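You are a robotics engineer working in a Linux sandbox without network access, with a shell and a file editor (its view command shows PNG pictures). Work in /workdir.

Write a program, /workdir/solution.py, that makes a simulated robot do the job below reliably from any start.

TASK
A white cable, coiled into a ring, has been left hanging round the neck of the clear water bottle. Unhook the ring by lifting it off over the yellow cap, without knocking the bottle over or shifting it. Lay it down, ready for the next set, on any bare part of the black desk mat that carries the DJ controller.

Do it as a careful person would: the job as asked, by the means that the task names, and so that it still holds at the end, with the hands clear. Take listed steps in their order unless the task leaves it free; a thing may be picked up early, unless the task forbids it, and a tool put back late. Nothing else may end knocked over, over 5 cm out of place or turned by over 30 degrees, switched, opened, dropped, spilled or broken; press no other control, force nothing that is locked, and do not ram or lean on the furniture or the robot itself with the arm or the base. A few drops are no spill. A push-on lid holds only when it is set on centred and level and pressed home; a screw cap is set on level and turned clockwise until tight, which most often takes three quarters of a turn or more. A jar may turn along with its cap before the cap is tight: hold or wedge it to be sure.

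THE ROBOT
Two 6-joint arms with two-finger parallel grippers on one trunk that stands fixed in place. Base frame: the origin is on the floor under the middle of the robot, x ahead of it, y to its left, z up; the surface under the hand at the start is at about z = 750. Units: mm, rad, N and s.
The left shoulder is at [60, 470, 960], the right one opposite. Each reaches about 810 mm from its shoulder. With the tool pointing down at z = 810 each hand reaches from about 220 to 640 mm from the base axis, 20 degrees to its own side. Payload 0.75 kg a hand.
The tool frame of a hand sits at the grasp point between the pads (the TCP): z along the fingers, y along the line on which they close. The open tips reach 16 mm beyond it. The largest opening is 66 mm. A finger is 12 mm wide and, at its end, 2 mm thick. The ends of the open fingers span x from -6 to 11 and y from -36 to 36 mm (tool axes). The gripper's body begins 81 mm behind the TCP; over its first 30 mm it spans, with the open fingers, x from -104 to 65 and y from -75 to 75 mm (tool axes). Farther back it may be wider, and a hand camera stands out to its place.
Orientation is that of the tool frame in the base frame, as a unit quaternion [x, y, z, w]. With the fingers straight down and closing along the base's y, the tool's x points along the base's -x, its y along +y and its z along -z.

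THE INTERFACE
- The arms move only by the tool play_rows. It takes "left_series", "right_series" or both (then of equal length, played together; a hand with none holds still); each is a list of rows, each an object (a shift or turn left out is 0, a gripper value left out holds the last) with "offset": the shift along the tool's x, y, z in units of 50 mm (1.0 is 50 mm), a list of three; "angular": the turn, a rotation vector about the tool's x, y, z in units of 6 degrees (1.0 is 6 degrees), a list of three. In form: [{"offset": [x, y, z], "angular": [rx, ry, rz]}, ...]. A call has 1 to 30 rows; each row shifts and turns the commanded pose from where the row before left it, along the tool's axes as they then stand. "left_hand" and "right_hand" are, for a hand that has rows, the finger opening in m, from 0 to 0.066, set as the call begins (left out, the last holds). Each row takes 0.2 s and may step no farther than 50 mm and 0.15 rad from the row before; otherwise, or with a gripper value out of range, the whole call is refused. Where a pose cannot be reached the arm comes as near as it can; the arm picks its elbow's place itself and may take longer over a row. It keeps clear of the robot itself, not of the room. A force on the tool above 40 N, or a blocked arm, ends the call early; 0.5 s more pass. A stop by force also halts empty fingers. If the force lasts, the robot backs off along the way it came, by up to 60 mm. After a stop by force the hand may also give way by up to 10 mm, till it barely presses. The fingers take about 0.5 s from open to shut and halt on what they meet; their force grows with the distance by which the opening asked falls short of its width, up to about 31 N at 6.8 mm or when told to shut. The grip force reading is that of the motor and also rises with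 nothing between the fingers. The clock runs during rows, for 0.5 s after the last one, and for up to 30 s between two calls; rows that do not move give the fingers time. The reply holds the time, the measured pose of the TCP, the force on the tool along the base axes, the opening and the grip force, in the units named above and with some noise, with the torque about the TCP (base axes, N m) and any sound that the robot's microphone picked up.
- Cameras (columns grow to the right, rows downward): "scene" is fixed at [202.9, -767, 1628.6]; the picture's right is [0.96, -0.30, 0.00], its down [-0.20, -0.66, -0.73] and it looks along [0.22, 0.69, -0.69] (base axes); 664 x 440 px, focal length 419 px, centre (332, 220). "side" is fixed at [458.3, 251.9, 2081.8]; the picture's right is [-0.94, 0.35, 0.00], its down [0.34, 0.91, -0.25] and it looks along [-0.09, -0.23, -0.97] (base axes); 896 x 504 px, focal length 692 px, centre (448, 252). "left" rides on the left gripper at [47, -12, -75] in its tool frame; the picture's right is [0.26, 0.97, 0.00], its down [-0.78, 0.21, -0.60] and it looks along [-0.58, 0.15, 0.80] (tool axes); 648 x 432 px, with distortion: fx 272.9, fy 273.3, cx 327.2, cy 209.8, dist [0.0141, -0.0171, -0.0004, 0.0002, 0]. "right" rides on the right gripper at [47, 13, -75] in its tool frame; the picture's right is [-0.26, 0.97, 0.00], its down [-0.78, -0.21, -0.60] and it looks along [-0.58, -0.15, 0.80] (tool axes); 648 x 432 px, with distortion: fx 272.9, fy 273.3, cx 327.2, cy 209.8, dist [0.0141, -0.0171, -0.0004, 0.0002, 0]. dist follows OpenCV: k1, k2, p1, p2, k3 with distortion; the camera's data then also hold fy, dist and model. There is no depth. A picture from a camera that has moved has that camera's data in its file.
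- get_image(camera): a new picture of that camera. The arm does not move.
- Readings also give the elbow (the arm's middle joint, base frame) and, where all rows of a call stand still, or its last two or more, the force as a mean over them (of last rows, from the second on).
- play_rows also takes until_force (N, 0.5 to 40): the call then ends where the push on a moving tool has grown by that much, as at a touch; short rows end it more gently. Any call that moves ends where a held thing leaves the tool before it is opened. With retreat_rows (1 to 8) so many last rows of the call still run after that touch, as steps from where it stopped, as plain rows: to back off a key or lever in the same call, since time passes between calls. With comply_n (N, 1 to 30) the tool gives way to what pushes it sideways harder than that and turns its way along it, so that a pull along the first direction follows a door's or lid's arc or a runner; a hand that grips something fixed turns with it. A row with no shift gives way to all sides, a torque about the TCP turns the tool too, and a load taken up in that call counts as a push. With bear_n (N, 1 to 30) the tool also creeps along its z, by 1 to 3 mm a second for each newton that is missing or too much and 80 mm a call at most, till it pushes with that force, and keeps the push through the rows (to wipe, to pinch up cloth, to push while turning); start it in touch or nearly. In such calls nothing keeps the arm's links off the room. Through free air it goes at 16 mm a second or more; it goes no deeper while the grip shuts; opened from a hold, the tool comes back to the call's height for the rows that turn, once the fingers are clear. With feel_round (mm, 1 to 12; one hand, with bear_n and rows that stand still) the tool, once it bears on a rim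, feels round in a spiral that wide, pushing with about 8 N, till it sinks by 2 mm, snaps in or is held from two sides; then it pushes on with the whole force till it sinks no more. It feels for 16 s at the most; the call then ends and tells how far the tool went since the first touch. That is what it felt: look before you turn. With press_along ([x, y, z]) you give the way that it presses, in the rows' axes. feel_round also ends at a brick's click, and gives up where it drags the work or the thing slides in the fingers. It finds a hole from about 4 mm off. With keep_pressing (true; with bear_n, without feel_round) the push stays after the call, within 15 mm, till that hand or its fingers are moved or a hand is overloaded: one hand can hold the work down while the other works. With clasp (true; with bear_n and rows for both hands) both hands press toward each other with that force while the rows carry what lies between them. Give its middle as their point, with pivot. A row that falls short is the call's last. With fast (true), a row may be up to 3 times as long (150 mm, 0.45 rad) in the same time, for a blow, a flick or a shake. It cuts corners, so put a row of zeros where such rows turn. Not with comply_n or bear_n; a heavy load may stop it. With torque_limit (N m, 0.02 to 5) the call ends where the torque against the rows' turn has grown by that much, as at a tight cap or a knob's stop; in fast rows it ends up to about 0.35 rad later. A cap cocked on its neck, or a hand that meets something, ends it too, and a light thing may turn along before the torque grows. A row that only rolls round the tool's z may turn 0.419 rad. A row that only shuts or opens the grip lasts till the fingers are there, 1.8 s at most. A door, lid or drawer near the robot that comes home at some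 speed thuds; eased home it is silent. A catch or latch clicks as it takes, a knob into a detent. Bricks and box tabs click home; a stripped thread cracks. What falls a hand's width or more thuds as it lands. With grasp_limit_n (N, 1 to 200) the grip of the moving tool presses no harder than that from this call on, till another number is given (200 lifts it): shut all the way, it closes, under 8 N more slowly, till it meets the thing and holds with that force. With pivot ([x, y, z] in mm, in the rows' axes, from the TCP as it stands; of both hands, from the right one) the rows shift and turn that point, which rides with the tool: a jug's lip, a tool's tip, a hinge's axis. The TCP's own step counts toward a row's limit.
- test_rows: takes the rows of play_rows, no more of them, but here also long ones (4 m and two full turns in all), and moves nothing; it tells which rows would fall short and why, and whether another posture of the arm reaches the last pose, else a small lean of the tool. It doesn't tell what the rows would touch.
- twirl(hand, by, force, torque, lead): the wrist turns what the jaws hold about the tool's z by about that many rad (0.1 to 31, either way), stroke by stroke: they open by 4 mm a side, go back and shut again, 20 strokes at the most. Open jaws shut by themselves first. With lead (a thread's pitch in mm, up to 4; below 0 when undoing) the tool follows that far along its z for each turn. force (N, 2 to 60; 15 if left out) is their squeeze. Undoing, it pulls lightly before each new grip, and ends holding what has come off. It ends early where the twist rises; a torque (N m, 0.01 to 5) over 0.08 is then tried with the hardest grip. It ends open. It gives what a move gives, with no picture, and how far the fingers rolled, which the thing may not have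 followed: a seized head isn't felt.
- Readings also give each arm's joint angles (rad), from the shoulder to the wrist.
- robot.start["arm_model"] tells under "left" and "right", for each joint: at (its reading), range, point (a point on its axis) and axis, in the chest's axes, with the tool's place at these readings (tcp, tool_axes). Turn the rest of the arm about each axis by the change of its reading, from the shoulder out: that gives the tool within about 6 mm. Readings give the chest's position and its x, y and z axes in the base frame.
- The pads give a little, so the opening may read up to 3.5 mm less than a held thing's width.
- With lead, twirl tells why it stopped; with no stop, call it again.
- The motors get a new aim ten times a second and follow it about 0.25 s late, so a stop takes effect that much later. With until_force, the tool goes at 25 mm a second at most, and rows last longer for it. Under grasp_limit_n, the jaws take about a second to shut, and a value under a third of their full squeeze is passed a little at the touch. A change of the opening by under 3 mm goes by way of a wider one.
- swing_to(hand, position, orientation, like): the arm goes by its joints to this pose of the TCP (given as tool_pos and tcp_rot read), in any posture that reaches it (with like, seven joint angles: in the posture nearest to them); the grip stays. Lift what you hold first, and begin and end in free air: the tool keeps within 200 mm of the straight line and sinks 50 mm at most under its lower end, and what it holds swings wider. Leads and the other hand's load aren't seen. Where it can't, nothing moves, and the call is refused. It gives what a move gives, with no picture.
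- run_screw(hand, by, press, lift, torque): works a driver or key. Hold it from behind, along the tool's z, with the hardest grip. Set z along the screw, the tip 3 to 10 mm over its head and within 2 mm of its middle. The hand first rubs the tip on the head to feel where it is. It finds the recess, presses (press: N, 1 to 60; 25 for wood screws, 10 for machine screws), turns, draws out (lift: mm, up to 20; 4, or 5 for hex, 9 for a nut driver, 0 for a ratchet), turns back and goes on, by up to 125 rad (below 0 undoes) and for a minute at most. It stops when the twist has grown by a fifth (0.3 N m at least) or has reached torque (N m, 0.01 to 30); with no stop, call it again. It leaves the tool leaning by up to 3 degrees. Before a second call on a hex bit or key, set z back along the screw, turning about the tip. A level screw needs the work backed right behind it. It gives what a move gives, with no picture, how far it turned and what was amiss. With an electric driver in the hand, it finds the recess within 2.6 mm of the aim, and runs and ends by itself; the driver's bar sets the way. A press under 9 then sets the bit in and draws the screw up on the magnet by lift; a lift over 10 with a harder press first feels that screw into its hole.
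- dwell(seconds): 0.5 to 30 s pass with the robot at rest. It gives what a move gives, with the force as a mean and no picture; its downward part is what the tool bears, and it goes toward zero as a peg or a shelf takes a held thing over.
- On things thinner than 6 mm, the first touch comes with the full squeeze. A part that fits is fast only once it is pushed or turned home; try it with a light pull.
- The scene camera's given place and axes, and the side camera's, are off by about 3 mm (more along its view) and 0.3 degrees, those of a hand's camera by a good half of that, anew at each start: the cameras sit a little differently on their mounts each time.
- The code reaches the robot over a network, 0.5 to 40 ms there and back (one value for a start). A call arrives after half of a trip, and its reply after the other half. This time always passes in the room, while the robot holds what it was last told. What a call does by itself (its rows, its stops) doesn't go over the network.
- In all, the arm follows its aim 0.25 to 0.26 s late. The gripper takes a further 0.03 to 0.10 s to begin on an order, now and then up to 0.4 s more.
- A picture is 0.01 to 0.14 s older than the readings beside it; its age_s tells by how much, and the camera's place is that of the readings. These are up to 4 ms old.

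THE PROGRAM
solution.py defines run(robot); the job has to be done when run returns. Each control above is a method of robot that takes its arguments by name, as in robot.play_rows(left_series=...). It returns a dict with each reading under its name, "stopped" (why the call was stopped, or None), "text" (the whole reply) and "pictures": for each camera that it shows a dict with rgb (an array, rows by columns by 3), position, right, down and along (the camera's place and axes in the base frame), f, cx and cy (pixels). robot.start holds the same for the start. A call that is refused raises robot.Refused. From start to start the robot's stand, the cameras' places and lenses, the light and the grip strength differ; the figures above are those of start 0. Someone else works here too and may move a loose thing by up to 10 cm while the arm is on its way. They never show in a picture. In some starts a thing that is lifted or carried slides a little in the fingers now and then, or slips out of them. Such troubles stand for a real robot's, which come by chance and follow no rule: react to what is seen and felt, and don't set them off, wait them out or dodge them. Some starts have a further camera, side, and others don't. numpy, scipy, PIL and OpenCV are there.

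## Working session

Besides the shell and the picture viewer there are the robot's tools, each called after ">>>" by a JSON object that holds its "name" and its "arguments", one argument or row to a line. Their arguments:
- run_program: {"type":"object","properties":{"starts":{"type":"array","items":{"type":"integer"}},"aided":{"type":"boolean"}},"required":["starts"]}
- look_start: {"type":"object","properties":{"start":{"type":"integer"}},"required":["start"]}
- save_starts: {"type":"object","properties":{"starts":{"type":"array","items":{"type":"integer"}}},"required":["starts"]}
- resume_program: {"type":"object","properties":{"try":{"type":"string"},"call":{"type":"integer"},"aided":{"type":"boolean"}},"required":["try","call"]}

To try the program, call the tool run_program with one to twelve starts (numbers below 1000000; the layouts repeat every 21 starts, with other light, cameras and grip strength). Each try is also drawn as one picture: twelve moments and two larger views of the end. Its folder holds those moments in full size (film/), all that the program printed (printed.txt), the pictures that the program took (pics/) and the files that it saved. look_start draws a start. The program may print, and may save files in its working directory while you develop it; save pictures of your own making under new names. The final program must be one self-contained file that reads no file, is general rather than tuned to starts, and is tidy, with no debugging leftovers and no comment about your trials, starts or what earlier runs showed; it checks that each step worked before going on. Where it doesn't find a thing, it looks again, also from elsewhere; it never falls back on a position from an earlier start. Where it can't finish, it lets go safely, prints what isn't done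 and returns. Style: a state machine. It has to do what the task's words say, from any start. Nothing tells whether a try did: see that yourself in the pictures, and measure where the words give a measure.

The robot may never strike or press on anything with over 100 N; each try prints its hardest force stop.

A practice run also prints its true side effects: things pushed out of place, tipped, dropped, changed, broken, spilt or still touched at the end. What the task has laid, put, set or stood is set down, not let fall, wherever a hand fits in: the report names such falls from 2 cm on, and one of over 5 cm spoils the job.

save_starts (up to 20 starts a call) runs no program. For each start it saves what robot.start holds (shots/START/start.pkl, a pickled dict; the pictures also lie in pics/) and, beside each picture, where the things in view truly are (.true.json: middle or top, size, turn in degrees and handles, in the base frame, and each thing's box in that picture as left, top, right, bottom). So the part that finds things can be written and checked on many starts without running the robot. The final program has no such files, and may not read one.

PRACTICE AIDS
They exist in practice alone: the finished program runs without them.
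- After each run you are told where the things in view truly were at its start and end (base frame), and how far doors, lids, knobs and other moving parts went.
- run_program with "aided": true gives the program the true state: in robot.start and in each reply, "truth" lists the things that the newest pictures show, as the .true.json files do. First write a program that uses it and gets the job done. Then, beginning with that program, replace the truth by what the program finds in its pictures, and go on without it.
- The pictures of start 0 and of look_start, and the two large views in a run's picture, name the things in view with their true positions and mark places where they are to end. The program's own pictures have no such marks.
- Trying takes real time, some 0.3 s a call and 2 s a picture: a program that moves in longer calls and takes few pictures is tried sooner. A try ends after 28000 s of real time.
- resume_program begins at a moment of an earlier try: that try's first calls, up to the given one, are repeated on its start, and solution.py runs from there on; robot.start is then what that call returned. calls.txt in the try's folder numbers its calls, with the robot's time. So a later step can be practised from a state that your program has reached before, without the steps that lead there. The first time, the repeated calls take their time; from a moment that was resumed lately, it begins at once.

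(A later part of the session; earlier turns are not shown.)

```bash
cd /workdir; for r in 006_start1 007_start11 007_start3; do echo $r; grep -E "inhand|==" runs/$r/trace.txt | sed -E "s/err .* ring \[/ring [/; s/\) \[[0-9., ]*\]$/)/" | cut -c1-190 | sed -n 5,22p; done
```

```text
006_start1
== grasp call 23 t 36.1
  see 26 {'cap': 0.41, 'ring': 0.47, 'mat': 0.5} ring [375.  101.  913.2] [ 0.5 15.5  2.8] inhand [-57.4  -1.2  -7.1] [  1.5  -7.1 178.6] TRUE ([393.0, 100.0, 907.0], 1.0, 15)
== lift call 26 t 39.0
  see 28 {'cap': 0.32, 'ring': 0.46, 'mat': 0.49} ring [373.  101.2 926.9] [ 0.7 13.   1.5] inhand [-56.7  -1.1  -7.5] [  1.1  -4.6 177.2] TRUE ([390.0, 100.0, 920.0], 1.0, 15)
  see 30 {'cap': 0.32, 'ring': 0.41, 'mat': 0.5} ring [369.8 101.2 938.7] [ 0.6 10.9  1.2] inhand [-56.9  -1.   -7.1] [  1.   -4.9 176.8] TRUE ([387.0, 100.0, 932.0], 1.0, 12)
  see 32 {'cap': 0.31, 'ring': 0.4, 'mat': 0.49} ring [369.7 101.1 952.1] [0.7 5.8 2.2] inhand [-56.7  -0.6  -5.2] [  0.6  -2.6 177.9] TRUE ([386.0, 100.0, 946.0], 1.0, 7)
  see 34 {'cap': 0.43, 'ring': 0.48, 'mat': 0.52} ring [367.5 100.  966.5] [1.5 2.3 3.2] inhand [-57.7  -0.3  -4.6] [  0.   -2.2 179.9] TRUE ([386.0, 99.0, 962.0], 1.0, 4)
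  see 36 {'cap': 0.39, 'ring': 0.47, 'mat': 0.55} ring [369.3 100.6 977.2] [0.8 1.7 0.5] inhand [-57.1  -0.7  -4.4] [  0.8  -3.  179.6] TRUE ([387.0, 99.0, 974.0], 1.0, 2)
  see 38 {'cap': 0.23, 'ring': 0.49, 'mat': 0.51} ring [369.1 101.2 995.1] [0.6 0.1 0.2] inhand [-57.5  -0.4  -4. ] [  1.1  -3.4 179.7] TRUE ([388.0, 99.0, 993.0], 1.0, 1)
  see 40 {'cap': 0.29, 'ring': 0.52, 'mat': 0.43} ring [ 368.8   99.8 1009.2] [0.3 0.  0.2] inhand [-57.8  -0.4  -3.8] [  1.4  -3.7 179.8] TRUE ([388.0, 98.0, 1008.0], 1.0, 1)
== carry call 40 t 49.2
  see 42 {'ring': 0.45, 'mat': 0.32} ring [253.3 -66.8 829.9] [1.2 0.2 0.7] inhand [-58.5   0.1  -1.9] [   0.8   -4.2 -179.4] TRUE ([271.0, -66.0, 828.0], 1.0, 5) None
== lay call 42 t 54.6
  see 44 {'ring': 0.48, 'mat': 0.29} ring [253.2 -60.4 792.7] [0.7 0.1 0.5] inhand [-58.9   0.4  -1.3] [   0.6   -4.7 -179.4] TRUE ([271.0, -60.0, 791.0], 0.0, 6) None
  see 46 {'ring': 0.46, 'mat': 0.25} ring [253.9 -60.1 776. ] [0.7 0.  0.5] inhand [-59.2   0.5  -1.1] [   0.6   -4.6 -179.2] TRUE ([272.0, -59.0, 775.0], 0.0, 6) None
  see 48 {'ring': 0.44, 'mat': 0.26} ring [253.8 -58.9 773.2] [ 0.8 -0.1  0.5] inhand [-59.4   0.5  -0.9] [   0.6   -4.5 -179.2] TRUE ([272.0, -58.0, 772.0], 0.0, 6) None
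  see 50 {'ring': 0.44, 'mat': 0.25} ring [255.  -60.6 779.9] [0.7 0.1 0. ] inhand [-59.5   0.6  -0.7] [   0.6   -4.8 -179.3] TRUE ([273.0, -60.0, 779.0], 0.0, 6) None
== release call 55 t 65.0
007_start11
== grasp call 30 t 34.3
  see 33 {'cap': 0.32, 'ring': 0.39, 'mat': 0.45} ring [378.2 149.2 913. ] [ 1.1 16.7  3.7] inhand [-57.1   0.5  -8.2] [  0.2  -6.9 179.6] TRUE ([392.0, 150.0, 906.0], 2.0, 16)
== lift call 33 t 37.2
  see 35 {'cap': 0.27, 'ring': 0.41, 'mat': 0.42} ring [376.4 148.8 925.9] [ 1.  14.7  2.9] inhand [-56.2   0.4  -9.1] [  0.   -4.6 178.8] TRUE ([390.0, 150.0, 918.0], 2.0, 16)
  see 37 {'cap': 0.27, 'ring': 0.35, 'mat': 0.43} ring [372.8 149.4 940.1] [ 1.  12.3  2.1] inhand [-56.3   0.4  -8.8] [  0.2  -5.2 178.7] TRUE ([386.0, 150.0, 933.0], 2.0, 13)
  see 39 {'cap': 0.22, 'ring': 0.45, 'mat': 0.44} ring [371.9 147.  957.3] [1.8 7.5 4.8] inhand [-56.3   1.1 -10.2] [  -0.7   -3.2 -178.4] TRUE ([386.0, 148.0, 950.0], 2.0, 10)
  see 41 {'cap': 0.3, 'ring': 0.45, 'mat': 0.47} ring [372.3 148.2 970.1] [1.9 5.1 2.9] inhand [-56.1   1.  -10.1] [  -0.9   -3.4 -178.7] TRUE ([386.0, 149.0, 963.0], 1.0, 7)
  see 43 {'cap': 0.37, 'ring': 0.42, 'mat': 0.42} ring [371.1 148.1 984.1] [0.9 4.1 0.1] inhand [-55.8   0.4  -9.5] [ -0.2  -4.9 180. ] TRUE ([386.0, 149.0, 980.0], 1.0, 5)
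  see 45 {'cap': 0.25, 'ring': 0.47, 'mat': 0.35} ring [369.8 148.9 994.5] [ 0.2  1.8 -0.6] inhand [-56.    0.4  -9. ] [  0.6  -5.7 179.7] TRUE ([385.0, 150.0, 992.0], 1.0, 3)
  see 47 {'cap': 0.26, 'ring': 0.47, 'mat': 0.4} ring [ 371.2  150.2 1001. ] [ 0.6  0.3 -0.1] inhand [-55.9   0.4  -9.2] [  0.3  -5.5 179.6] TRUE ([386.0, 151.0, 999.0], 1.0, 2)
== carry call 47 t 46.0
  see 49 {'ring': 0.42, 'mat': 0.21} ring [263.7 -18.2 831.8] [0.9 0.6 2.2] inhand [-57.3   0.4  -6.8] [   0.5   -6.  -179.1] TRUE ([281.0, -19.0, 828.0], 2.0, 3) None
== lay call 49 t 50.9
  see 51 {'ring': 0.43, 'mat': 0.28} ring [264.6 -22.6 796.7] [1.1 1.2 1. ] inhand [-58.    0.7  -6.1] [   0.4   -6.9 -178.7] TRUE ([283.0, -24.0, 793.0], 2.0, 3) None
  see 53 {'ring': 0.41, 'mat': 0.25} ring [266.8 -23.4 780. ] [ 1.1 -0.1  0.2] inhand [-58.3   0.8  -5.6] [   0.5   -6.9 -178.3] TRUE ([286.0, -24.0, 777.0], 3.0, 5) None
== release call 57 t 57.4
== verify call 60 t 61.9
007_start3
== grasp call 26 t 34.3
  see 29 {'cap': 0.39, 'ring': 0.44, 'mat': 0.49} ring [423.7 202.1 914. ] [-0.5 16.2  2.7] inhand [-58.7  -1.1  -7.7] [  1.5  -7.4 179. ] TRUE ([443.0, 200.0, 907.0], 0.0, 15)
== lift call 29 t 37.2
  see 31 {'cap': 0.33, 'ring': 0.5, 'mat': 0.48} ring [423.  201.3 927.6] [-1.1 13.8  1.5] inhand [-57.8  -1.4  -8.1] [  1.3  -4.4 177.8] TRUE ([441.0, 199.0, 921.0], 0.0, 16)
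  see 33 {'cap': 0.31, 'ring': 0.42, 'mat': 0.5} ring [421.4 201.2 937.5] [-1.2 10.9  0.5] inhand [-57.8  -1.3  -8. ] [  1.1  -4.4 177.2] TRUE ([439.0, 199.0, 931.0], -1.0, 13)
  see 35 {'cap': 0.3, 'ring': 0.41, 'mat': 0.53} ring [420.7 200.9 952.8] [-0.7  7.6 -0.4] inhand [-58.2  -0.9  -7.7] [  0.5  -3.6 176.4] TRUE ([439.0, 199.0, 947.0], -1.0, 10)
  see 37 {'cap': 0.53, 'ring': 0.47, 'mat': 0.52} ring [420.4 200.8 969.1] [-0.5  4.7  3.3] inhand [-57.9  -0.8  -9.6] [   0.5   -3.8 -179.9] TRUE ([439.0, 199.0, 963.0], -1.0, 7)
  see 39 {'cap': 0.38, 'ring': 0.45, 'mat': 0.5} ring [420.2 201.9 984.1] [-0.   2.9  1.4] inhand [-57.9  -0.9  -9.2] [   0.5   -4.6 -179.8] TRUE ([440.0, 200.0, 980.0], 0.0, 5)
  see 41 {'cap': 0.27, 'ring': 0.46, 'mat': 0.39} ring [420.7 201.  999. ] [-1.   1.7 -0.7] inhand [-57.8  -1.1  -8.6] [  1.6  -5.9 179.4] TRUE ([440.0, 199.0, 996.0], 0.0, 4)
== carry call 41 t 45.2
  see 43 {'ring': 0.42, 'mat': 0.37} ring [317.4  13.6 832.6] [-0.6  1.6  1.3] inhand [-58.8  -0.3  -6.5] [   1.1   -7.7 -179.4] TRUE ([337.0, 10.0, 832.0], 0.0, 4) None
== lay call 43 t 50.2
  see 45 {'ring': 0.46, 'mat': 0.36} ring [317.4  16.7 795.6] [-1.1  0.6  0.6] inhand [-59.5   0.   -5.8] [   1.1   -8.5 -179.2] TRUE ([337.0, 13.0, 796.0], -1.0, 6) None
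  see 47 {'ring': 0.49, 'mat': 0.29} ring [316.9  16.5 779.2] [-0.9  0.3 -0.3] inhand [-59.5   0.1  -5.6] [   1.    -8.7 -179.3] TRUE ([336.0, 13.0, 780.0], -1.0, 7) None
== release call 52 t 58.0
== verify call 55 t 63.6
```

>>> {"name": "run_program", "arguments": {
  "starts": [112,113,114,115,116,117,118,119,120,121,122,123]
}}

```text
start 112: the program ran to its end; ended at 70 s after 58 calls; force stops 0; side effects: none; picture: runs/008_start112/film.png
truly, at the start (base frame, mm): coiled cable middle [393.0, 100.0, 906.0], turned 1.0 degrees; desk mat middle [364.0, -287.0, 751.0], turned -90.0 degrees; lid middle [370.0, 100.0, 960.0], turned -90.0 degrees; water bottle middle [370.0, 100.0, 856.0], turned -90.0 degrees; left jog wheel middle [329.0, -202.0, 793.0], turned to -0.0 degrees (shut 0.0, open 360.0); left tempo fader middle [252.0, -158.0, 791.0], slid to 18.0 (shut 0.0, open 36.0); left filter knob middle [305.0, -266.0, 794.0], turned to -0.0 degrees (shut -140.0, open 140.0); left deck second pad middle [268.0, -199.0, 787.0], slid to -0.0 (shut 0.0, open 2.0); left deck third pad middle [268.0, -219.0, 787.0], slid to -0.0 (shut 0.0, open 2.0); left bass knob middle [328.0, -266.0, 794.0], turned to -0.0 degrees (shut -140.0, open 140.0); left channel fader middle [285.0, -267.0, 792.0], slid to 36.0 (shut 0.0, open 36.0); left deck first pad middle [269.0, -180.0, 787.0], slid to -0.0 (shut 0.0, open 2.0); left deck fourth pad middle [268.0, -238.0, 787.0], slid to -0.0 (shut 0.0, open 2.0); left pad mode key middle [253.0, -180.0, 787.0], slid to -0.0 (shut 0.0, open 2.0); record player volume knob middle [520.0, 128.0, 808.0], turned to -140.0 degrees (shut -140.0, open 140.0); left treble knob middle [350.0, -267.0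, 794.0], turned to -0.0 degrees (shut -140.0, open 140.0)
truly, at the end (base frame, mm): coiled cable middle [274.0, -62.0, 760.0], turned 3.0 degrees; desk mat middle [365.0, -287.0, 751.0], turned -90.0 degrees; lid middle [370.0, 100.0, 960.0], turned -90.0 degrees; water bottle middle [370.0, 100.0, 856.0], turned -90.0 degrees; slim mixer right fader middle [263.0, -536.0, 792.0], slid to 4.1 (shut 0.0, open 42.0); slim mixer crossfader middle [238.0, -524.0, 792.0], slid to 36.0 (shut 0.0, open 36.0); fifth sample pad middle [245.0, -629.0, 774.0], slid to -0.0 (shut 0.0, open 2.0); speaker volume down key middle [327.0, -738.0, 817.0], slid to -0.0 (shut 0.0, open 2.0); fourth bank key middle [255.0, -600.0, 773.0], slid to -0.0 (shut 0.0, open 2.0); sixth sample pad middle [225.0, -655.0, 774.0], slid to -0.0 (shut 0.0, open 2.0); third bank key middle [268.0, -610.0, 773.0], slid to -0.0 (shut 0.0, open 2.0); first sample pad middle [269.0, -647.0, 774.0], slid to -0.0 (shut 0.0, open 2.0); speaker volume up key middle [317.0, -751.0, 817.0], slid to -0.0 (shut 0.0, open 2.0); second bank key middle [282.0, -620.0, 774.0], slid to -0.0 (shut 0.0, open 2.0); second sample pad middle [249.0, -673.0, 774.0], slid to -0.0 (shut 0.0, open 2.0); seventh sample pad middle [205.0, -680.0, 774.0], slid to -0.0 (shut 0.0, open 2.0)
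truly, parts that move: left jog wheel turns from 0 (shut) to 360 (open) degrees: -0 at the start, -0 to -0 on the way, -0 at the end; left tempo fader slides from 0 (shut) to 36 (open) mm: 18 at the start, 18 to 18 on the way, 18 at the end; left filter knob turns from -140 (shut) to 140 (open) degrees: -0 at the start, -0 to -0 on the way, -0 at the end; left deck second pad slides from 0 (shut) to 2 (open) mm: -0 at the start, -0 to -0 on the way, -0 at the end; left deck third pad slides from 0 (shut) to 2 (open) mm: -0 at the start, -0 to -0 on the way, -0 at the end; left bass knob turns from -140 (shut) to 140 (open) degrees: -0 at the start, -0 to -0 on the way, -0 at the end; left channel fader slides from 0 (shut) to 36 (open) mm: 36 at the start, 36 to 36 on the way, 36 at the end; left deck first pad slides from 0 (shut) to 2 (open) mm: -0 at the start, -0 to -0 on the way, -0 at the end
The ring lies on the mat.

start 113: the program ran to its end; ended at 68 s after 58 calls; force stops 0; side effects: none; picture: runs/008_start113/film.png
truly, at the start (base frame, mm): coiled cable middle [393.0, 150.0, 906.0], turned 1.0 degrees; desk mat middle [364.0, -237.0, 751.0], turned -90.0 degrees; lid middle [370.0, 150.0, 960.0], turned -90.0 degrees; water bottle middle [370.0, 150.0, 856.0], turned -90.0 degrees; record player volume knob middle [520.0, 178.0, 808.0], turned to -140.0 degrees (shut -140.0, open 140.0); left jog wheel middle [329.0, -152.0, 793.0], turned to -0.0 degrees (shut 0.0, open 360.0); left filter knob middle [305.0, -216.0, 794.0], turned to -0.0 degrees (shut -140.0, open 140.0); left bass knob middle [328.0, -216.0, 794.0], turned to -0.0 degrees (shut -140.0, open 140.0); left channel fader middle [285.0, -217.0,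 792.0], slid to 36.0 (shut 0.0, open 36.0); left treble knob middle [350.0, -217.0, 794.0], turned to -0.0 degrees (shut -140.0, open 140.0); left deck third pad middle [268.0, -169.0, 787.0], slid to -0.0 (shut 0.0, open 2.0); left deck second pad middle [268.0, -149.0, 787.0], slid to -0.0 (shut 0.0, open 2.0); left deck fourth pad middle [268.0, -188.0, 787.0], slid to -0.0 (shut 0.0, open 2.0); record player start key middle [520.0, 215.0, 802.0], slid to -0.0 (shut 0.0, open 2.0); headphone level knob middle [326.0, -242.0, 793.0], turned to -0.0 degrees (shut -140.0, open 140.0); main level knob middle [283.0, -242.0, 793.0], turned to 50.0 degrees (shut -140.0, open 140.0)
truly, at the end (base frame, mm): coiled cable middle [301.0, -20.0, 760.0], turned -1.0 degrees; desk mat middle [365.0, -237.0, 751.0], turned -90.0 degrees; lid middle [370.0, 150.0, 960.0], turned -90.0 degrees; water bottle middle [370.0, 150.0, 856.0], turned -90.0 degrees; speaker volume down key middle [327.0, -688.0, 817.0], slid to -0.0 (shut 0.0, open 2.0); speaker volume up key middle [317.0, -701.0, 817.0], slid to -0.0 (shut 0.0, open 2.0); speaker pairing key middle [308.0, -713.0, 817.0], slid to -0.0 (shut 0.0, open 2.0); speaker power key middle [299.0, -726.0, 817.0], slid to -0.0 (shut 0.0, open 2.0); second sample pad middle [249.0, -623.0, 774.0], slid to -0.0 (shut 0.0, open 2.0); sixth sample pad middle [225.0, -605.0, 774.0], slid to -0.0 (shut 0.0, open 2.0); third sample pad middle [229.0, -649.0, 774.0], slid to -0.0 (shut 0.0, open 2.0); seventh sample pad middle [205.0, -630.0, 774.0], slid to -0.0 (shut 0.0, open 2.0); first sample pad middle [269.0, -597.0, 774.0], slid to -0.0 (shut 0.0, open 2.0); fifth sample pad middle [245.0, -579.0, 774.0], slid to -0.0 (shut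 0.0, open 2.0); roll mode key middle [273.0, -642.0, 774.0], slid to -0.0 (shut 0.0, open 2.0); cues mode key middle [253.0, -667.0, 774.0], slid to -0.0 (shut 0.0, open 2.0)
truly, parts that move: record player volume knob turns from -140 (shut) to 140 (open) degrees: -140 at the start, -140 to -140 on the way, -140 at the end; left jog wheel turns from 0 (shut) to 360 (open) degrees: -0 at the start, -0 to -0 on the way, 0 at the end; left filter knob turns from -140 (shut) to 140 (open) degrees: -0 at the start, -0 to -0 on the way, 0 at the end; left bass knob turns from -140 (shut) to 140 (open) degrees: -0 at the start, -0 to -0 on the way, 0 at the end; left channel fader slides from 0 (shut) to 36 (open) mm: 36 at the start, 36 to 36 on the way, 36 at the end; left treble knob turns from -140 (shut) to 140 (open) degrees: -0 at the start, -0 to -0 on the way, 0 at the end; left deck third pad slides from 0 (shut) to 2 (open) mm: -0 at the start, -0 to -0 on the way, -0 at the end; left deck second pad slides from 0 (shut) to 2 (open) mm: -0 at the start, -0 to -0 on the way, -0 at the end
The ring lies on the mat.

start 114: the program ran to its end; ended at 64 s after 50 calls; force stops 0; side effects: none; picture: runs/008_start114/film.png
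truly, at the start (base frame, mm): coiled cable middle [443.0, 200.0, 906.0], turned 1.0 degrees; desk mat middle [414.0, -187.0, 751.0], turned -90.0 degrees; lid middle [420.0, 200.0, 960.0], turned -90.0 degrees; water bottle middle [420.0, 200.0, 856.0], turned -90.0 degrees; left filter knob middle [355.0, -166.0, 794.0], turned to -0.0 degrees (shut -140.0, open 140.0); left channel fader middle [335.0, -167.0, 792.0], slid to 36.0 (shut 0.0, open 36.0); left deck third pad middle [318.0, -119.0, 787.0], slid to -0.0 (shut 0.0, open 2.0); left jog wheel middle [379.0, -102.0, 793.0], turned to -0.0 degrees (shut 0.0, open 360.0); left deck fourth pad middle [318.0, -138.0, 787.0], slid to -0.0 (shut 0.0, open 2.0); left deck second pad middle [318.0, -99.0, 787.0], slid to -0.0 (shut 0.0, open 2.0); left bass knob middle [378.0, -166.0, 794.0], turned to -0.0 degrees (shut -140.0, open 140.0); left deck first pad middle [319.0, -80.0, 787.0], slid to -0.0 (shut 0.0, open 2.0); main level knob middle [333.0, -192.0, 793.0], turned to 50.0 degrees (shut -140.0, open 140.0); left cue key middle [284.0, -108.0, 787.0], slid to -0.0 (shut 0.0, open 2.0); left beat key middle [284.0, -134.0, 787.0], slid to -0.0 (shut 0.0, open 2.0); crossfader middle [281.0, -171.0, 792.0], slid to 0.8 (shut 0.0, open 42.0)
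truly, at the end (base frame, mm): coiled cable middle [340.0, 21.0, 760.0], turned 3.0 degrees; desk mat middle [415.0, -187.0, 751.0], turned -90.0 degrees; lid middle [420.0, 200.0, 960.0], turned -90.0 degrees; water bottle middle [420.0, 200.0, 856.0], turned -90.0 degrees; speaker power key middle [349.0, -676.0, 817.0], slid to -0.0 (shut 0.0, open 2.0); speaker pairing key middle [358.0, -663.0, 817.0], slid to -0.0 (shut 0.0, open 2.0); speaker volume up key middle [368.0, -651.0, 817.0], slid to -0.0 (shut 0.0, open 2.0); speaker volume down key middle [377.0, -638.0, 817.0], slid to -0.0 (shut 0.0, open 2.0); eighth sample pad middle [235.0, -606.0, 774.0], slid to -0.0 (shut 0.0, open 2.0); pad controller tap key middle [224.0, -634.0, 773.0], slid to -0.0 (shut 0.0, open 2.0); pad controller shift key middle [210.0, -624.0, 773.0], slid to -0.0 (shut 0.0, open 2.0); pad controller mute key middle [237.0, -644.0, 773.0], slid to -0.0 (shut 0.0, open 2.0); loop length knob middle [269.0, -669.0, 779.0], turned to 0.0 degrees (shut -140.0, open 140.0); fourth sample pad middle [260.0, -625.0, 774.0], slid to -0.0 (shut 0.0, open 2.0); pad controller stop key middle [250.0, -654.0, 773.0], slid to -0.0 (shut 0.0, open 2.0); seventh sample pad middle [255.0, -580.0, 774.0], slid to -0.0 (shut 0.0, open 2.0)
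truly, parts that move: left filter knob turns from -140 (shut) to 140 (open) degrees: -0 at the start, -0 to -0 on the way, -0 at the end; left channel fader slides from 0 (shut) to 36 (open) mm: 36 at the start, 36 to 36 on the way, 36 at the end; left deck third pad slides from 0 (shut) to 2 (open) mm: -0 at the start, -0 to -0 on the way, -0 at the end; left jog wheel turns from 0 (shut) to 360 (open) degrees: -0 at the start, -0 to -0 on the way, -0 at the end; left deck fourth pad slides from 0 (shut) to 2 (open) mm: -0 at the start, -0 to -0 on the way, -0 at the end; left deck second pad slides from 0 (shut) to 2 (open) mm: -0 at the start, -0 to -0 on the way, -0 at the end; left bass knob turns from -140 (shut) to 140 (open) degrees: -0 at the start, -0 to -0 on the way, -0 at the end; left deck first pad slides from 0 (shut) to 2 (open) mm: -0 at the start, -0 to -0 on the way, -0 at the end
The ring lies on the mat.

start 115: the program ran to its end; ended at 73 s after 61 calls; force stops 0; side effects: none; picture: runs/008_start115/film.png
truly, at the start (base frame, mm): coiled cable middle [393.0, 100.0, 906.0], turned 1.0 degrees; desk mat middle [364.0, -287.0, 751.0], turned -90.0 degrees; lid middle [370.0, 100.0, 960.0], turned -90.0 degrees; water bottle middle [370.0, 100.0, 856.0], turned -90.0 degrees; left bass knob middle [328.0, -266.0, 794.0], turned to -0.0 degrees (shut -140.0, open 140.0); left filter knob middle [305.0, -266.0, 794.0], turned to -0.0 degrees (shut -140.0, open 140.0); left treble knob middle [350.0, -267.0, 794.0], turned to -0.0 degrees (shut -140.0, open 140.0); headphone level knob middle [326.0, -292.0, 793.0], turned to -0.0 degrees (shut -140.0, open 140.0); left gain knob middle [373.0, -267.0, 794.0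], turned to 40.0 degrees (shut -140.0, open 140.0); browse knob middle [368.0, -293.0, 794.0], turned to -0.0 degrees (shut 0.0, open 360.0); main level knob middle [283.0, -292.0, 793.0], turned to 50.0 degrees (shut -140.0, open 140.0); left channel fader middle [285.0, -267.0, 792.0], slid to 36.0 (shut 0.0, open 36.0); right bass knob middle [327.0, -318.0, 794.0], turned to -0.0 degrees (shut -140.0, open 140.0); right filter knob middle [305.0, -318.0, 794.0], turned to -0.0 degrees (shut -140.0, open 140.0); right treble knob middle [350.0, -319.0, 794.0], turned to -0.0 degrees (shut -140.0, open 140.0); left jog wheel middle [329.0, -202.0, 793.0], turned to -0.0 degrees (shut 0.0, open 360.0)
truly, at the end (base frame, mm): coiled cable middle [280.0, -70.0, 760.0], turned 1.0 degrees; desk mat middle [364.0, -287.0, 751.0], turned -90.0 degrees; lid middle [370.0, 100.0, 960.0], turned -90.0 degrees; water bottle middle [370.0, 100.0, 856.0], turned -90.0 degrees; slim mixer right fader middle [263.0, -536.0, 792.0], slid to 4.1 (shut 0.0, open 42.0); slim mixer crossfader middle [238.0, -524.0, 792.0], slid to 36.0 (shut 0.0, open 36.0); fifth sample pad middle [245.0, -629.0, 774.0], slid to -0.0 (shut 0.0, open 2.0); speaker volume down key middle [327.0, -738.0, 817.0], slid to -0.0 (shut 0.0, open 2.0); sixth sample pad middle [225.0, -655.0, 774.0], slid to -0.0 (shut 0.0, open 2.0); fourth bank key middle [255.0, -600.0, 773.0], slid to -0.0 (shut 0.0, open 2.0); third bank key middle [268.0, -610.0, 773.0], slid to -0.0 (shut 0.0, open 2.0); speaker volume up key middle [317.0, -751.0, 817.0], slid to -0.0 (shut 0.0, open 2.0); first sample pad middle [269.0, -647.0, 774.0], slid to -0.0 (shut 0.0, open 2.0); second bank key middle [282.0, -620.0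, 774.0], slid to -0.0 (shut 0.0, open 2.0); second sample pad middle [249.0, -673.0, 774.0], slid to -0.0 (shut 0.0, open 2.0); speaker pairing key middle [308.0, -763.0, 817.0], slid to -0.0 (shut 0.0, open 2.0)
truly, parts that move: left bass knob turns from -140 (shut) to 140 (open) degrees: -0 at the start, -0 to -0 on the way, 0 at the end; left filter knob turns from -140 (shut) to 140 (open) degrees: -0 at the start, -0 to -0 on the way, 0 at the end; left treble knob turns from -140 (shut) to 140 (open) degrees: -0 at the start, -0 to -0 on the way, -0 at the end; headphone level knob turns from -140 (shut) to 140 (open) degrees: -0 at the start, -0 to -0 on the way, -0 at the end; left gain knob turns from -140 (shut) to 140 (open) degrees: 40 at the start, 40 to 40 on the way, 40 at the end; browse knob turns from 0 (shut) to 360 (open) degrees: -0 at the start, -0 to -0 on the way, -0 at the end; main level knob turns from -140 (shut) to 140 (open) degrees: 50 at the start, 50 to 50 on the way, 50 at the end; left channel fader slides from 0 (shut) to 36 (open) mm: 36 at the start, 36 to 36 on the way, 36 at the end
The ring lies on the mat.

start 116: the program ran to its end; ended at 37 s after 26 calls; force stops 0; side effects: none; picture: runs/008_start116/film.png
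truly, at the start (base frame, mm): coiled cable middle [393.0, 150.0, 906.0], turned 1.0 degrees; desk mat middle [364.0, -237.0, 751.0], turned -90.0 degrees; lid middle [370.0, 150.0, 960.0], turned -90.0 degrees; water bottle middle [370.0, 150.0, 856.0], turned -90.0 degrees; left jog wheel middle [329.0, -152.0, 793.0], turned to -0.0 degrees (shut 0.0, open 360.0); left filter knob middle [305.0, -216.0, 794.0], turned to -0.0 degrees (shut -140.0, open 140.0); left bass knob middle [328.0, -216.0, 794.0], turned to -0.0 degrees (shut -140.0, open 140.0); left treble knob middle [350.0, -217.0, 794.0], turned to -0.0 degrees (shut -140.0, open 140.0); left channel fader middle [285.0, -217.0, 792.0], slid to 36.0 (shut 0.0, open 36.0); left deck third pad middle [268.0, -169.0, 787.0], slid to -0.0 (shut 0.0, open 2.0); left deck second pad middle [268.0, -149.0, 787.0], slid to -0.0 (shut 0.0, open 2.0); left deck fourth pad middle [268.0, -188.0, 787.0], slid to -0.0 (shut 0.0, open 2.0); left deck first pad middle [269.0, -130.0, 787.0], slid to -0.0 (shut 0.0, open 2.0); headphone level knob middle [326.0, -242.0, 793.0], turned to -0.0 degrees (shut -140.0, open 140.0); left gain knob middle [373.0, -217.0, 794.0], turned to 40.0 degrees (shut -140.0, open 140.0); main level knob middle [283.0, -242.0, 793.0], turned to 50.0 degrees (shut -140.0, open 140.0)
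truly, at the end (base frame, mm): coiled cable middle [393.0, 150.0, 906.0], turned 1.0 degrees; desk mat middle [364.0, -237.0, 751.0], turned -90.0 degrees; water bottle middle [370.0, 150.0, 856.0], turned -90.0 degrees; lid middle [370.0, 150.0, 960.0], turned -90.0 degrees; record player volume knob middle [520.0, 178.0, 808.0], turned to -140.0 degrees (shut -140.0, open 140.0); record player start key middle [520.0, 215.0, 802.0], slid to -0.0 (shut 0.0, open 2.0); tonearm middle [650.0, 200.0, 848.0], turned to 13.9 degrees (shut 14.0, open -2.0); speaker volume down key middle [327.0, -688.0, 817.0], slid to -0.0 (shut 0.0, open 2.0); speaker volume up key middle [318.0, -701.0, 817.0], slid to -0.0 (shut 0.0, open 2.0); record player middle [620.0, 310.0, 804.0], turned -90.0 degrees; speaker pairing key middle [308.0, -713.0, 817.0], slid to -0.0 (shut 0.0, open 2.0); mug middle [620.0, -20.0, 797.0], turned 50.0 degrees; speaker power key middle [299.0, -726.0, 817.0], slid to -0.0 (shut 0.0, open 2.0); usb stick middle [670.0, 80.0, 754.0], turned -10.0 degrees; sixth sample pad middle [225.0, -605.0, 774.0], slid to -0.0 (shut 0.0, open 2.0); seventh sample pad middle [205.0, -630.0, 774.0], slid to -0.0 (shut 0.0, open 2.0)
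truly, parts that move: left jog wheel turns from 0 (shut) to 360 (open) degrees: -0 at the start, -0 to -0 on the way, -0 at the end; left filter knob turns from -140 (shut) to 140 (open) degrees: -0 at the start, -0 to -0 on the way, -0 at the end; left bass knob turns from -140 (shut) to 140 (open) degrees: -0 at the start, -0 to -0 on the way, -0 at the end; left treble knob turns from -140 (shut) to 140 (open) degrees: -0 at the start, -0 to -0 on the way, -0 at the end; left channel fader slides from 0 (shut) to 36 (open) mm: 36 at the start, 36 to 36 on the way, 36 at the end; left deck third pad slides from 0 (shut) to 2 (open) mm: -0 at the start, -0 to -0 on the way, -0 at the end; left deck second pad slides from 0 (shut) to 2 (open) mm: -0 at the start, -0 to -0 on the way, -0 at the end; left deck fourth pad slides from 0 (shut) to 2 (open) mm: -0 at the start, -0 to -0 on the way, -0 at the end
APPROACH: the hand does not settle at the ring
The job is not done.

start 117: the program ran to its end; ended at 68 s after 56 calls; force stops 0; side effects: none; picture: runs/008_start117/film.png
truly, at the start (base frame, mm): coiled cable middle [443.0, 200.0, 906.0], turned 1.0 degrees; desk mat middle [414.0, -187.0, 751.0], turned -90.0 degrees; lid middle [420.0, 200.0, 960.0], turned -90.0 degrees; left filter knob middle [355.0, -166.0, 794.0], turned to -0.0 degrees (shut -140.0, open 140.0); left channel fader middle [335.0, -167.0, 792.0], slid to 36.0 (shut 0.0, open 36.0); left jog wheel middle [379.0, -102.0, 793.0], turned to -0.0 degrees (shut 0.0, open 360.0); left deck third pad middle [318.0, -119.0, 787.0], slid to -0.0 (shut 0.0, open 2.0); left bass knob middle [378.0, -166.0, 794.0], turned to -0.0 degrees (shut -140.0, open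 140.0); left deck fourth pad middle [318.0, -138.0, 787.0], slid to -0.0 (shut 0.0, open 2.0); left deck second pad middle [318.0, -99.0, 787.0], slid to -0.0 (shut 0.0, open 2.0); main level knob middle [333.0, -192.0, 793.0], turned to 50.0 degrees (shut -140.0, open 140.0); left deck first pad middle [319.0, -80.0, 787.0], slid to -0.0 (shut 0.0, open 2.0); left beat key middle [284.0, -134.0, 787.0], slid to -0.0 (shut 0.0, open 2.0); crossfader middle [281.0, -171.0, 792.0], slid to 0.8 (shut 0.0, open 42.0); left cue key middle [284.0, -108.0, 787.0], slid to -0.0 (shut 0.0, open 2.0); left treble knob middle [400.0, -167.0, 794.0], turned to -0.0 degrees (shut -140.0, open 140.0)
truly, at the end (base frame, mm): coiled cable middle [342.0, 21.0, 760.0], turned 0.0 degrees; desk mat middle [414.0, -187.0, 751.0], turned -90.0 degrees; lid middle [420.0, 200.0, 960.0], turned -90.0 degrees; water bottle middle [420.0, 200.0, 856.0], turned -90.0 degrees; speaker power key middle [349.0, -676.0, 817.0], slid to -0.0 (shut 0.0, open 2.0); speaker pairing key middle [358.0, -663.0, 817.0], slid to -0.0 (shut 0.0, open 2.0); speaker volume up key middle [367.0, -651.0, 817.0], slid to -0.0 (shut 0.0, open 2.0); speaker volume down key middle [377.0, -638.0, 817.0], slid to -0.0 (shut 0.0, open 2.0); eighth sample pad middle [235.0, -606.0, 774.0], slid to -0.0 (shut 0.0, open 2.0); pad controller tap key middle [223.0, -634.0, 773.0], slid to -0.0 (shut 0.0, open 2.0); pad controller shift key middle [210.0, -624.0, 773.0], slid to -0.0 (shut 0.0, open 2.0); pad controller mute key middle [237.0, -644.0, 773.0], slid to -0.0 (shut 0.0, open 2.0); fourth sample pad middle [259.0, -625.0, 774.0], slid to -0.0 (shut 0.0, open 2.0); loop length knob middle [269.0, -669.0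, 779.0], turned to 0.0 degrees (shut -140.0, open 140.0); pad controller stop key middle [250.0, -654.0, 773.0], slid to -0.0 (shut 0.0, open 2.0); seventh sample pad middle [255.0, -580.0, 774.0], slid to -0.0 (shut 0.0, open 2.0)
truly, parts that move: left filter knob turns from -140 (shut) to 140 (open) degrees: -0 at the start, -0 to -0 on the way, -0 at the end; left channel fader slides from 0 (shut) to 36 (open) mm: 36 at the start, 36 to 36 on the way, 36 at the end; left jog wheel turns from 0 (shut) to 360 (open) degrees: -0 at the start, -0 to -0 on the way, -0 at the end; left deck third pad slides from 0 (shut) to 2 (open) mm: -0 at the start, -0 to -0 on the way, -0 at the end; left bass knob turns from -140 (shut) to 140 (open) degrees: -0 at the start, -0 to -0 on the way, -0 at the end; left deck fourth pad slides from 0 (shut) to 2 (open) mm: -0 at the start, -0 to -0 on the way, -0 at the end; left deck second pad slides from 0 (shut) to 2 (open) mm: -0 at the start, -0 to -0 on the way, -0 at the end; main level knob turns from -140 (shut) to 140 (open) degrees: 50 at the start, 50 to 50 on the way, 50 at the end
The ring lies on the mat.

start 118: the program ran to its end; ended at 35 s after 26 calls; force stops 0; side effects: none; picture: runs/008_start118/film.png
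truly, at the start (base frame, mm): coiled cable middle [393.0, 100.0, 906.0], turned 1.0 degrees; desk mat middle [364.0, -287.0, 751.0], turned -90.0 degrees; lid middle [370.0, 100.0, 960.0], turned -90.0 degrees; water bottle middle [370.0, 100.0, 856.0], turned -90.0 degrees; left tempo fader middle [252.0, -158.0, 791.0], slid to 18.0 (shut 0.0, open 36.0); record player volume knob middle [520.0, 128.0, 808.0], turned to -140.0 degrees (shut -140.0, open 140.0); left deck first pad middle [269.0, -180.0, 787.0], slid to -0.0 (shut 0.0, open 2.0); left pad mode key middle [253.0, -180.0, 787.0], slid to -0.0 (shut 0.0, open 2.0); left play key middle [235.0, -182.0, 787.0], slid to -0.0 (shut 0.0, open 2.0); record player start key middle [520.0, 165.0, 802.0], slid to -0.0 (shut 0.0, open 2.0); left deck second pad middle [268.0, -199.0, 787.0], slid to -0.0 (shut 0.0, open 2.0); left jog wheel middle [329.0, -202.0, 793.0], turned to -0.0 degrees (shut 0.0, open 360.0); left cue key middle [234.0, -208.0, 787.0], slid to -0.0 (shut 0.0, open 2.0); left filter knob middle [305.0, -266.0, 794.0], turned to -0.0 degrees (shut -140.0, open 140.0); left bass knob middle [328.0, -266.0, 794.0], turned to -0.0 degrees (shut -140.0, open 140.0); headphone level knob middle [326.0, -292.0, 793.0], turned to -0.0 degrees (shut -140.0, open 140.0)
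truly, at the end (base frame, mm): coiled cable middle [393.0, 100.0, 906.0], turned 1.0 degrees; desk mat middle [364.0, -287.0, 751.0], turned -90.0 degrees; lid middle [370.0, 100.0, 960.0], turned -90.0 degrees; water bottle middle [370.0, 100.0, 856.0], turned -90.0 degrees; record player volume knob middle [520.0, 128.0, 808.0], turned to -140.0 degrees (shut -140.0, open 140.0); record player start key middle [520.0, 165.0, 802.0], slid to -0.0 (shut 0.0, open 2.0); tonearm middle [650.0, 150.0, 848.0], turned to 13.9 degrees (shut 14.0, open -2.0); record player middle [620.0, 260.0, 804.0], turned -90.0 degrees; mug middle [620.0, -70.0, 797.0], turned 50.0 degrees; usb stick middle [670.0, 30.0, 754.0], turned -10.0 degrees; slim mixer right fader middle [263.0, -536.0, 792.0], slid to 4.2 (shut 0.0, open 42.0); speaker volume down key middle [327.0, -738.0, 817.0], slid to -0.0 (shut 0.0, open 2.0); slim mixer crossfader middle [238.0, -524.0, 792.0], slid to 36.0 (shut 0.0, open 36.0); tonearm swivel middle [709.0, 150.0, 816.0], turned to 0.0 degrees (shut 0.0, open 48.0); fifth sample pad middle [245.0, -629.0, 774.0], slid to -0.0 (shut 0.0, open 2.0); speaker volume up key middle [317.0, -751.0, 817.0], slid to -0.0 (shut 0.0, open 2.0)
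truly, parts that move: left tempo fader slides from 0 (shut) to 36 (open) mm: 18 at the start, 18 to 18 on the way, 18 at the end; record player volume knob turns from -140 (shut) to 140 (open) degrees: -140 at the start, -140 to -140 on the way, -140 at the end; left deck first pad slides from 0 (shut) to 2 (open) mm: -0 at the start, -0 to -0 on the way, -0 at the end; left pad mode key slides from 0 (shut) to 2 (open) mm: -0 at the start, -0 to -0 on the way, -0 at the end; left play key slides from 0 (shut) to 2 (open) mm: -0 at the start, -0 to -0 on the way, -0 at the end; record player start key slides from 0 (shut) to 2 (open) mm: -0 at the start, -0 to -0 on the way, -0 at the end; left deck second pad slides from 0 (shut) to 2 (open) mm: -0 at the start, -0 to -0 on the way, -0 at the end; left jog wheel turns from 0 (shut) to 360 (open) degrees: -0 at the start, -0 to -0 on the way, -0 at the end
APPROACH: the hand does not settle at the ring
The job is not done.

start 119: the program ran to its end; ended at 68 s after 54 calls; force stops 0; side effects: none; picture: runs/008_start119/film.png
truly, at the start (base frame, mm): coiled cable middle [393.0, 150.0, 906.0], turned 1.0 degrees; desk mat middle [364.0, -237.0, 751.0], turned -90.0 degrees; lid middle [370.0, 150.0, 960.0], turned -90.0 degrees; water bottle middle [370.0, 150.0, 856.0], turned -90.0 degrees; record player volume knob middle [520.0, 178.0, 808.0], turned to -140.0 degrees (shut -140.0, open 140.0); left filter knob middle [305.0, -216.0, 794.0], turned to -0.0 degrees (shut -140.0, open 140.0); left channel fader middle [285.0, -217.0, 792.0], slid to 36.0 (shut 0.0, open 36.0); left bass knob middle [328.0, -216.0, 794.0], turned to -0.0 degrees (shut -140.0, open 140.0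); main level knob middle [283.0, -242.0, 793.0], turned to 50.0 degrees (shut -140.0, open 140.0); record player start key middle [520.0, 215.0, 802.0], slid to -0.0 (shut 0.0, open 2.0); headphone level knob middle [326.0, -242.0, 793.0], turned to -0.0 degrees (shut -140.0, open 140.0); left treble knob middle [350.0, -217.0, 794.0], turned to -0.0 degrees (shut -140.0, open 140.0); right filter knob middle [305.0, -268.0, 794.0], turned to -0.0 degrees (shut -140.0, open 140.0); left deck fourth pad middle [268.0, -188.0, 787.0], slid to -0.0 (shut 0.0, open 2.0); left jog wheel middle [329.0, -152.0, 793.0], turned to -0.0 degrees (shut 0.0, open 360.0); crossfader middle [231.0, -221.0, 792.0], slid to 0.8 (shut 0.0, open 42.0)
truly, at the end (base frame, mm): coiled cable middle [309.0, -31.0, 760.0], turned 1.0 degrees; desk mat middle [365.0, -237.0, 751.0], turned -90.0 degrees; lid middle [370.0, 150.0, 960.0], turned -90.0 degrees; water bottle middle [370.0, 150.0, 856.0], turned -90.0 degrees; speaker volume down key middle [327.0, -688.0, 817.0], slid to -0.0 (shut 0.0, open 2.0); speaker volume up key middle [317.0, -701.0, 817.0], slid to -0.0 (shut 0.0, open 2.0); speaker pairing key middle [308.0, -713.0, 817.0], slid to -0.0 (shut 0.0, open 2.0); speaker power key middle [299.0, -726.0, 817.0], slid to -0.0 (shut 0.0, open 2.0); sixth sample pad middle [225.0, -605.0, 774.0], slid to -0.0 (shut 0.0, open 2.0); second sample pad middle [249.0, -623.0, 774.0], slid to -0.0 (shut 0.0, open 2.0); seventh sample pad middle [205.0, -630.0, 774.0], slid to -0.0 (shut 0.0, open 2.0); third sample pad middle [229.0, -649.0, 774.0], slid to -0.0 (shut 0.0, open 2.0); fifth sample pad middle [245.0, -579.0, 774.0], slid to -0.0 (shut 0.0, open 2.0); first sample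 pad middle [269.0, -597.0, 774.0], slid to -0.0 (shut 0.0, open 2.0); roll mode key middle [273.0, -642.0, 774.0], slid to -0.0 (shut 0.0, open 2.0); cues mode key middle [253.0, -667.0, 774.0], slid to -0.0 (shut 0.0, open 2.0)
truly, parts that move: record player volume knob turns from -140 (shut) to 140 (open) degrees: -140 at the start, -140 to -140 on the way, -140 at the end; left filter knob turns from -140 (shut) to 140 (open) degrees: -0 at the start, -0 to -0 on the way, 0 at the end; left channel fader slides from 0 (shut) to 36 (open) mm: 36 at the start, 36 to 36 on the way, 36 at the end; left bass knob turns from -140 (shut) to 140 (open) degrees: -0 at the start, -0 to -0 on the way, 0 at the end; main level knob turns from -140 (shut) to 140 (open) degrees: 50 at the start, 50 to 50 on the way, 50 at the end; record player start key slides from 0 (shut) to 2 (open) mm: -0 at the start, -0 to -0 on the way, -0 at the end; headphone level knob turns from -140 (shut) to 140 (open) degrees: -0 at the start, -0 to -0 on the way, -0 at the end; left treble knob turns from -140 (shut) to 140 (open) degrees: -0 at the start, -0 to -0 on the way, 0 at the end
The ring lies on the mat.

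start 120: the program ran to its end; ended at 71 s after 59 calls; force stops 0; side effects: none; picture: runs/008_start120/film.png
truly, at the start (base frame, mm): coiled cable middle [443.0, 200.0, 906.0], turned 1.0 degrees; desk mat middle [414.0, -187.0, 751.0], turned -90.0 degrees; lid middle [420.0, 200.0, 960.0], turned -90.0 degrees; water bottle middle [420.0, 200.0, 856.0], turned -90.0 degrees; main level knob middle [333.0, -192.0, 793.0], turned to 50.0 degrees (shut -140.0, open 140.0); left channel fader middle [335.0, -167.0, 792.0], slid to 36.0 (shut 0.0, open 36.0); left filter knob middle [355.0, -166.0, 794.0], turned to -0.0 degrees (shut -140.0, open 140.0); crossfader middle [281.0, -171.0, 792.0], slid to 0.8 (shut 0.0, open 42.0); right channel fader middle [335.0, -216.0, 792.0], slid to 36.0 (shut 0.0, open 36.0); right filter knob middle [355.0, -218.0, 794.0], turned to -0.0 degrees (shut -140.0, open 140.0); left bass knob middle [378.0, -166.0, 794.0], turned to -0.0 degrees (shut -140.0, open 140.0); left deck fourth pad middle [318.0, -138.0, 787.0], slid to -0.0 (shut 0.0, open 2.0); headphone level knob middle [376.0, -192.0, 793.0], turned to -0.0 degrees (shut -140.0, open 140.0); left listen key middle [355.0, -183.0, 787.0], slid to -0.0 (shut 0.0, open 2.0); left beat key middle [284.0, -134.0, 787.0], slid to -0.0 (shut 0.0, open 2.0); left deck third pad middle [318.0, -119.0, 787.0], slid to -0.0 (shut 0.0, open 2.0)
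truly, at the end (base frame, mm): coiled cable middle [364.0, 23.0, 760.0], turned 1.0 degrees; desk mat middle [415.0, -187.0, 751.0], turned -90.0 degrees; lid middle [420.0, 200.0, 960.0], turned -90.0 degrees; water bottle middle [420.0, 200.0, 856.0], turned -90.0 degrees; speaker power key middle [349.0, -676.0, 817.0], slid to -0.0 (shut 0.0, open 2.0); speaker pairing key middle [358.0, -663.0, 817.0], slid to -0.0 (shut 0.0, open 2.0); speaker volume up key middle [368.0, -651.0, 817.0], slid to -0.0 (shut 0.0, open 2.0); speaker volume down key middle [377.0, -638.0, 817.0], slid to -0.0 (shut 0.0, open 2.0); eighth sample pad middle [235.0, -606.0, 774.0], slid to -0.0 (shut 0.0, open 2.0); pad controller shift key middle [210.0, -624.0, 773.0], slid to -0.0 (shut 0.0, open 2.0); pad controller tap key middle [224.0, -634.0, 773.0], slid to -0.0 (shut 0.0, open 2.0); fourth sample pad middle [260.0, -625.0, 774.0], slid to -0.0 (shut 0.0, open 2.0); pad controller mute key middle [237.0, -644.0, 773.0], slid to -0.0 (shut 0.0, open 2.0); loop length knob middle [269.0, -669.0, 779.0], turned to 0.0 degrees (shut -140.0, open 140.0); seventh sample pad middle [255.0, -580.0, 774.0], slid to -0.0 (shut 0.0, open 2.0); pad controller stop key middle [250.0, -654.0, 773.0], slid to -0.0 (shut 0.0, open 2.0)
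truly, parts that move: main level knob turns from -140 (shut) to 140 (open) degrees: 50 at the start, 50 to 50 on the way, 50 at the end; left channel fader slides from 0 (shut) to 36 (open) mm: 36 at the start, 36 to 36 on the way, 36 at the end; left filter knob turns from -140 (shut) to 140 (open) degrees: -0 at the start, -0 to -0 on the way, 0 at the end; crossfader slides from 0 (shut) to 42 (open) mm: 0.8 at the start, 0.8 to 0.8 on the way, 0.8 at the end; right channel fader slides from 0 (shut) to 36 (open) mm: 36 at the start, 36 to 36 on the way, 36 at the end; right filter knob turns from -140 (shut) to 140 (open) degrees: -0 at the start, -0 to -0 on the way, -0 at the end; left bass knob turns from -140 (shut) to 140 (open) degrees: -0 at the start, -0 to -0 on the way, 0 at the end; left deck fourth pad slides from 0 (shut) to 2 (open) mm: -0 at the start, -0 to -0 on the way, -0 at the end
The ring lies on the mat.

start 121: the program ran to its end; ended at 77 s after 66 calls; force stops 0; side effects: none; picture: runs/008_start121/film.png
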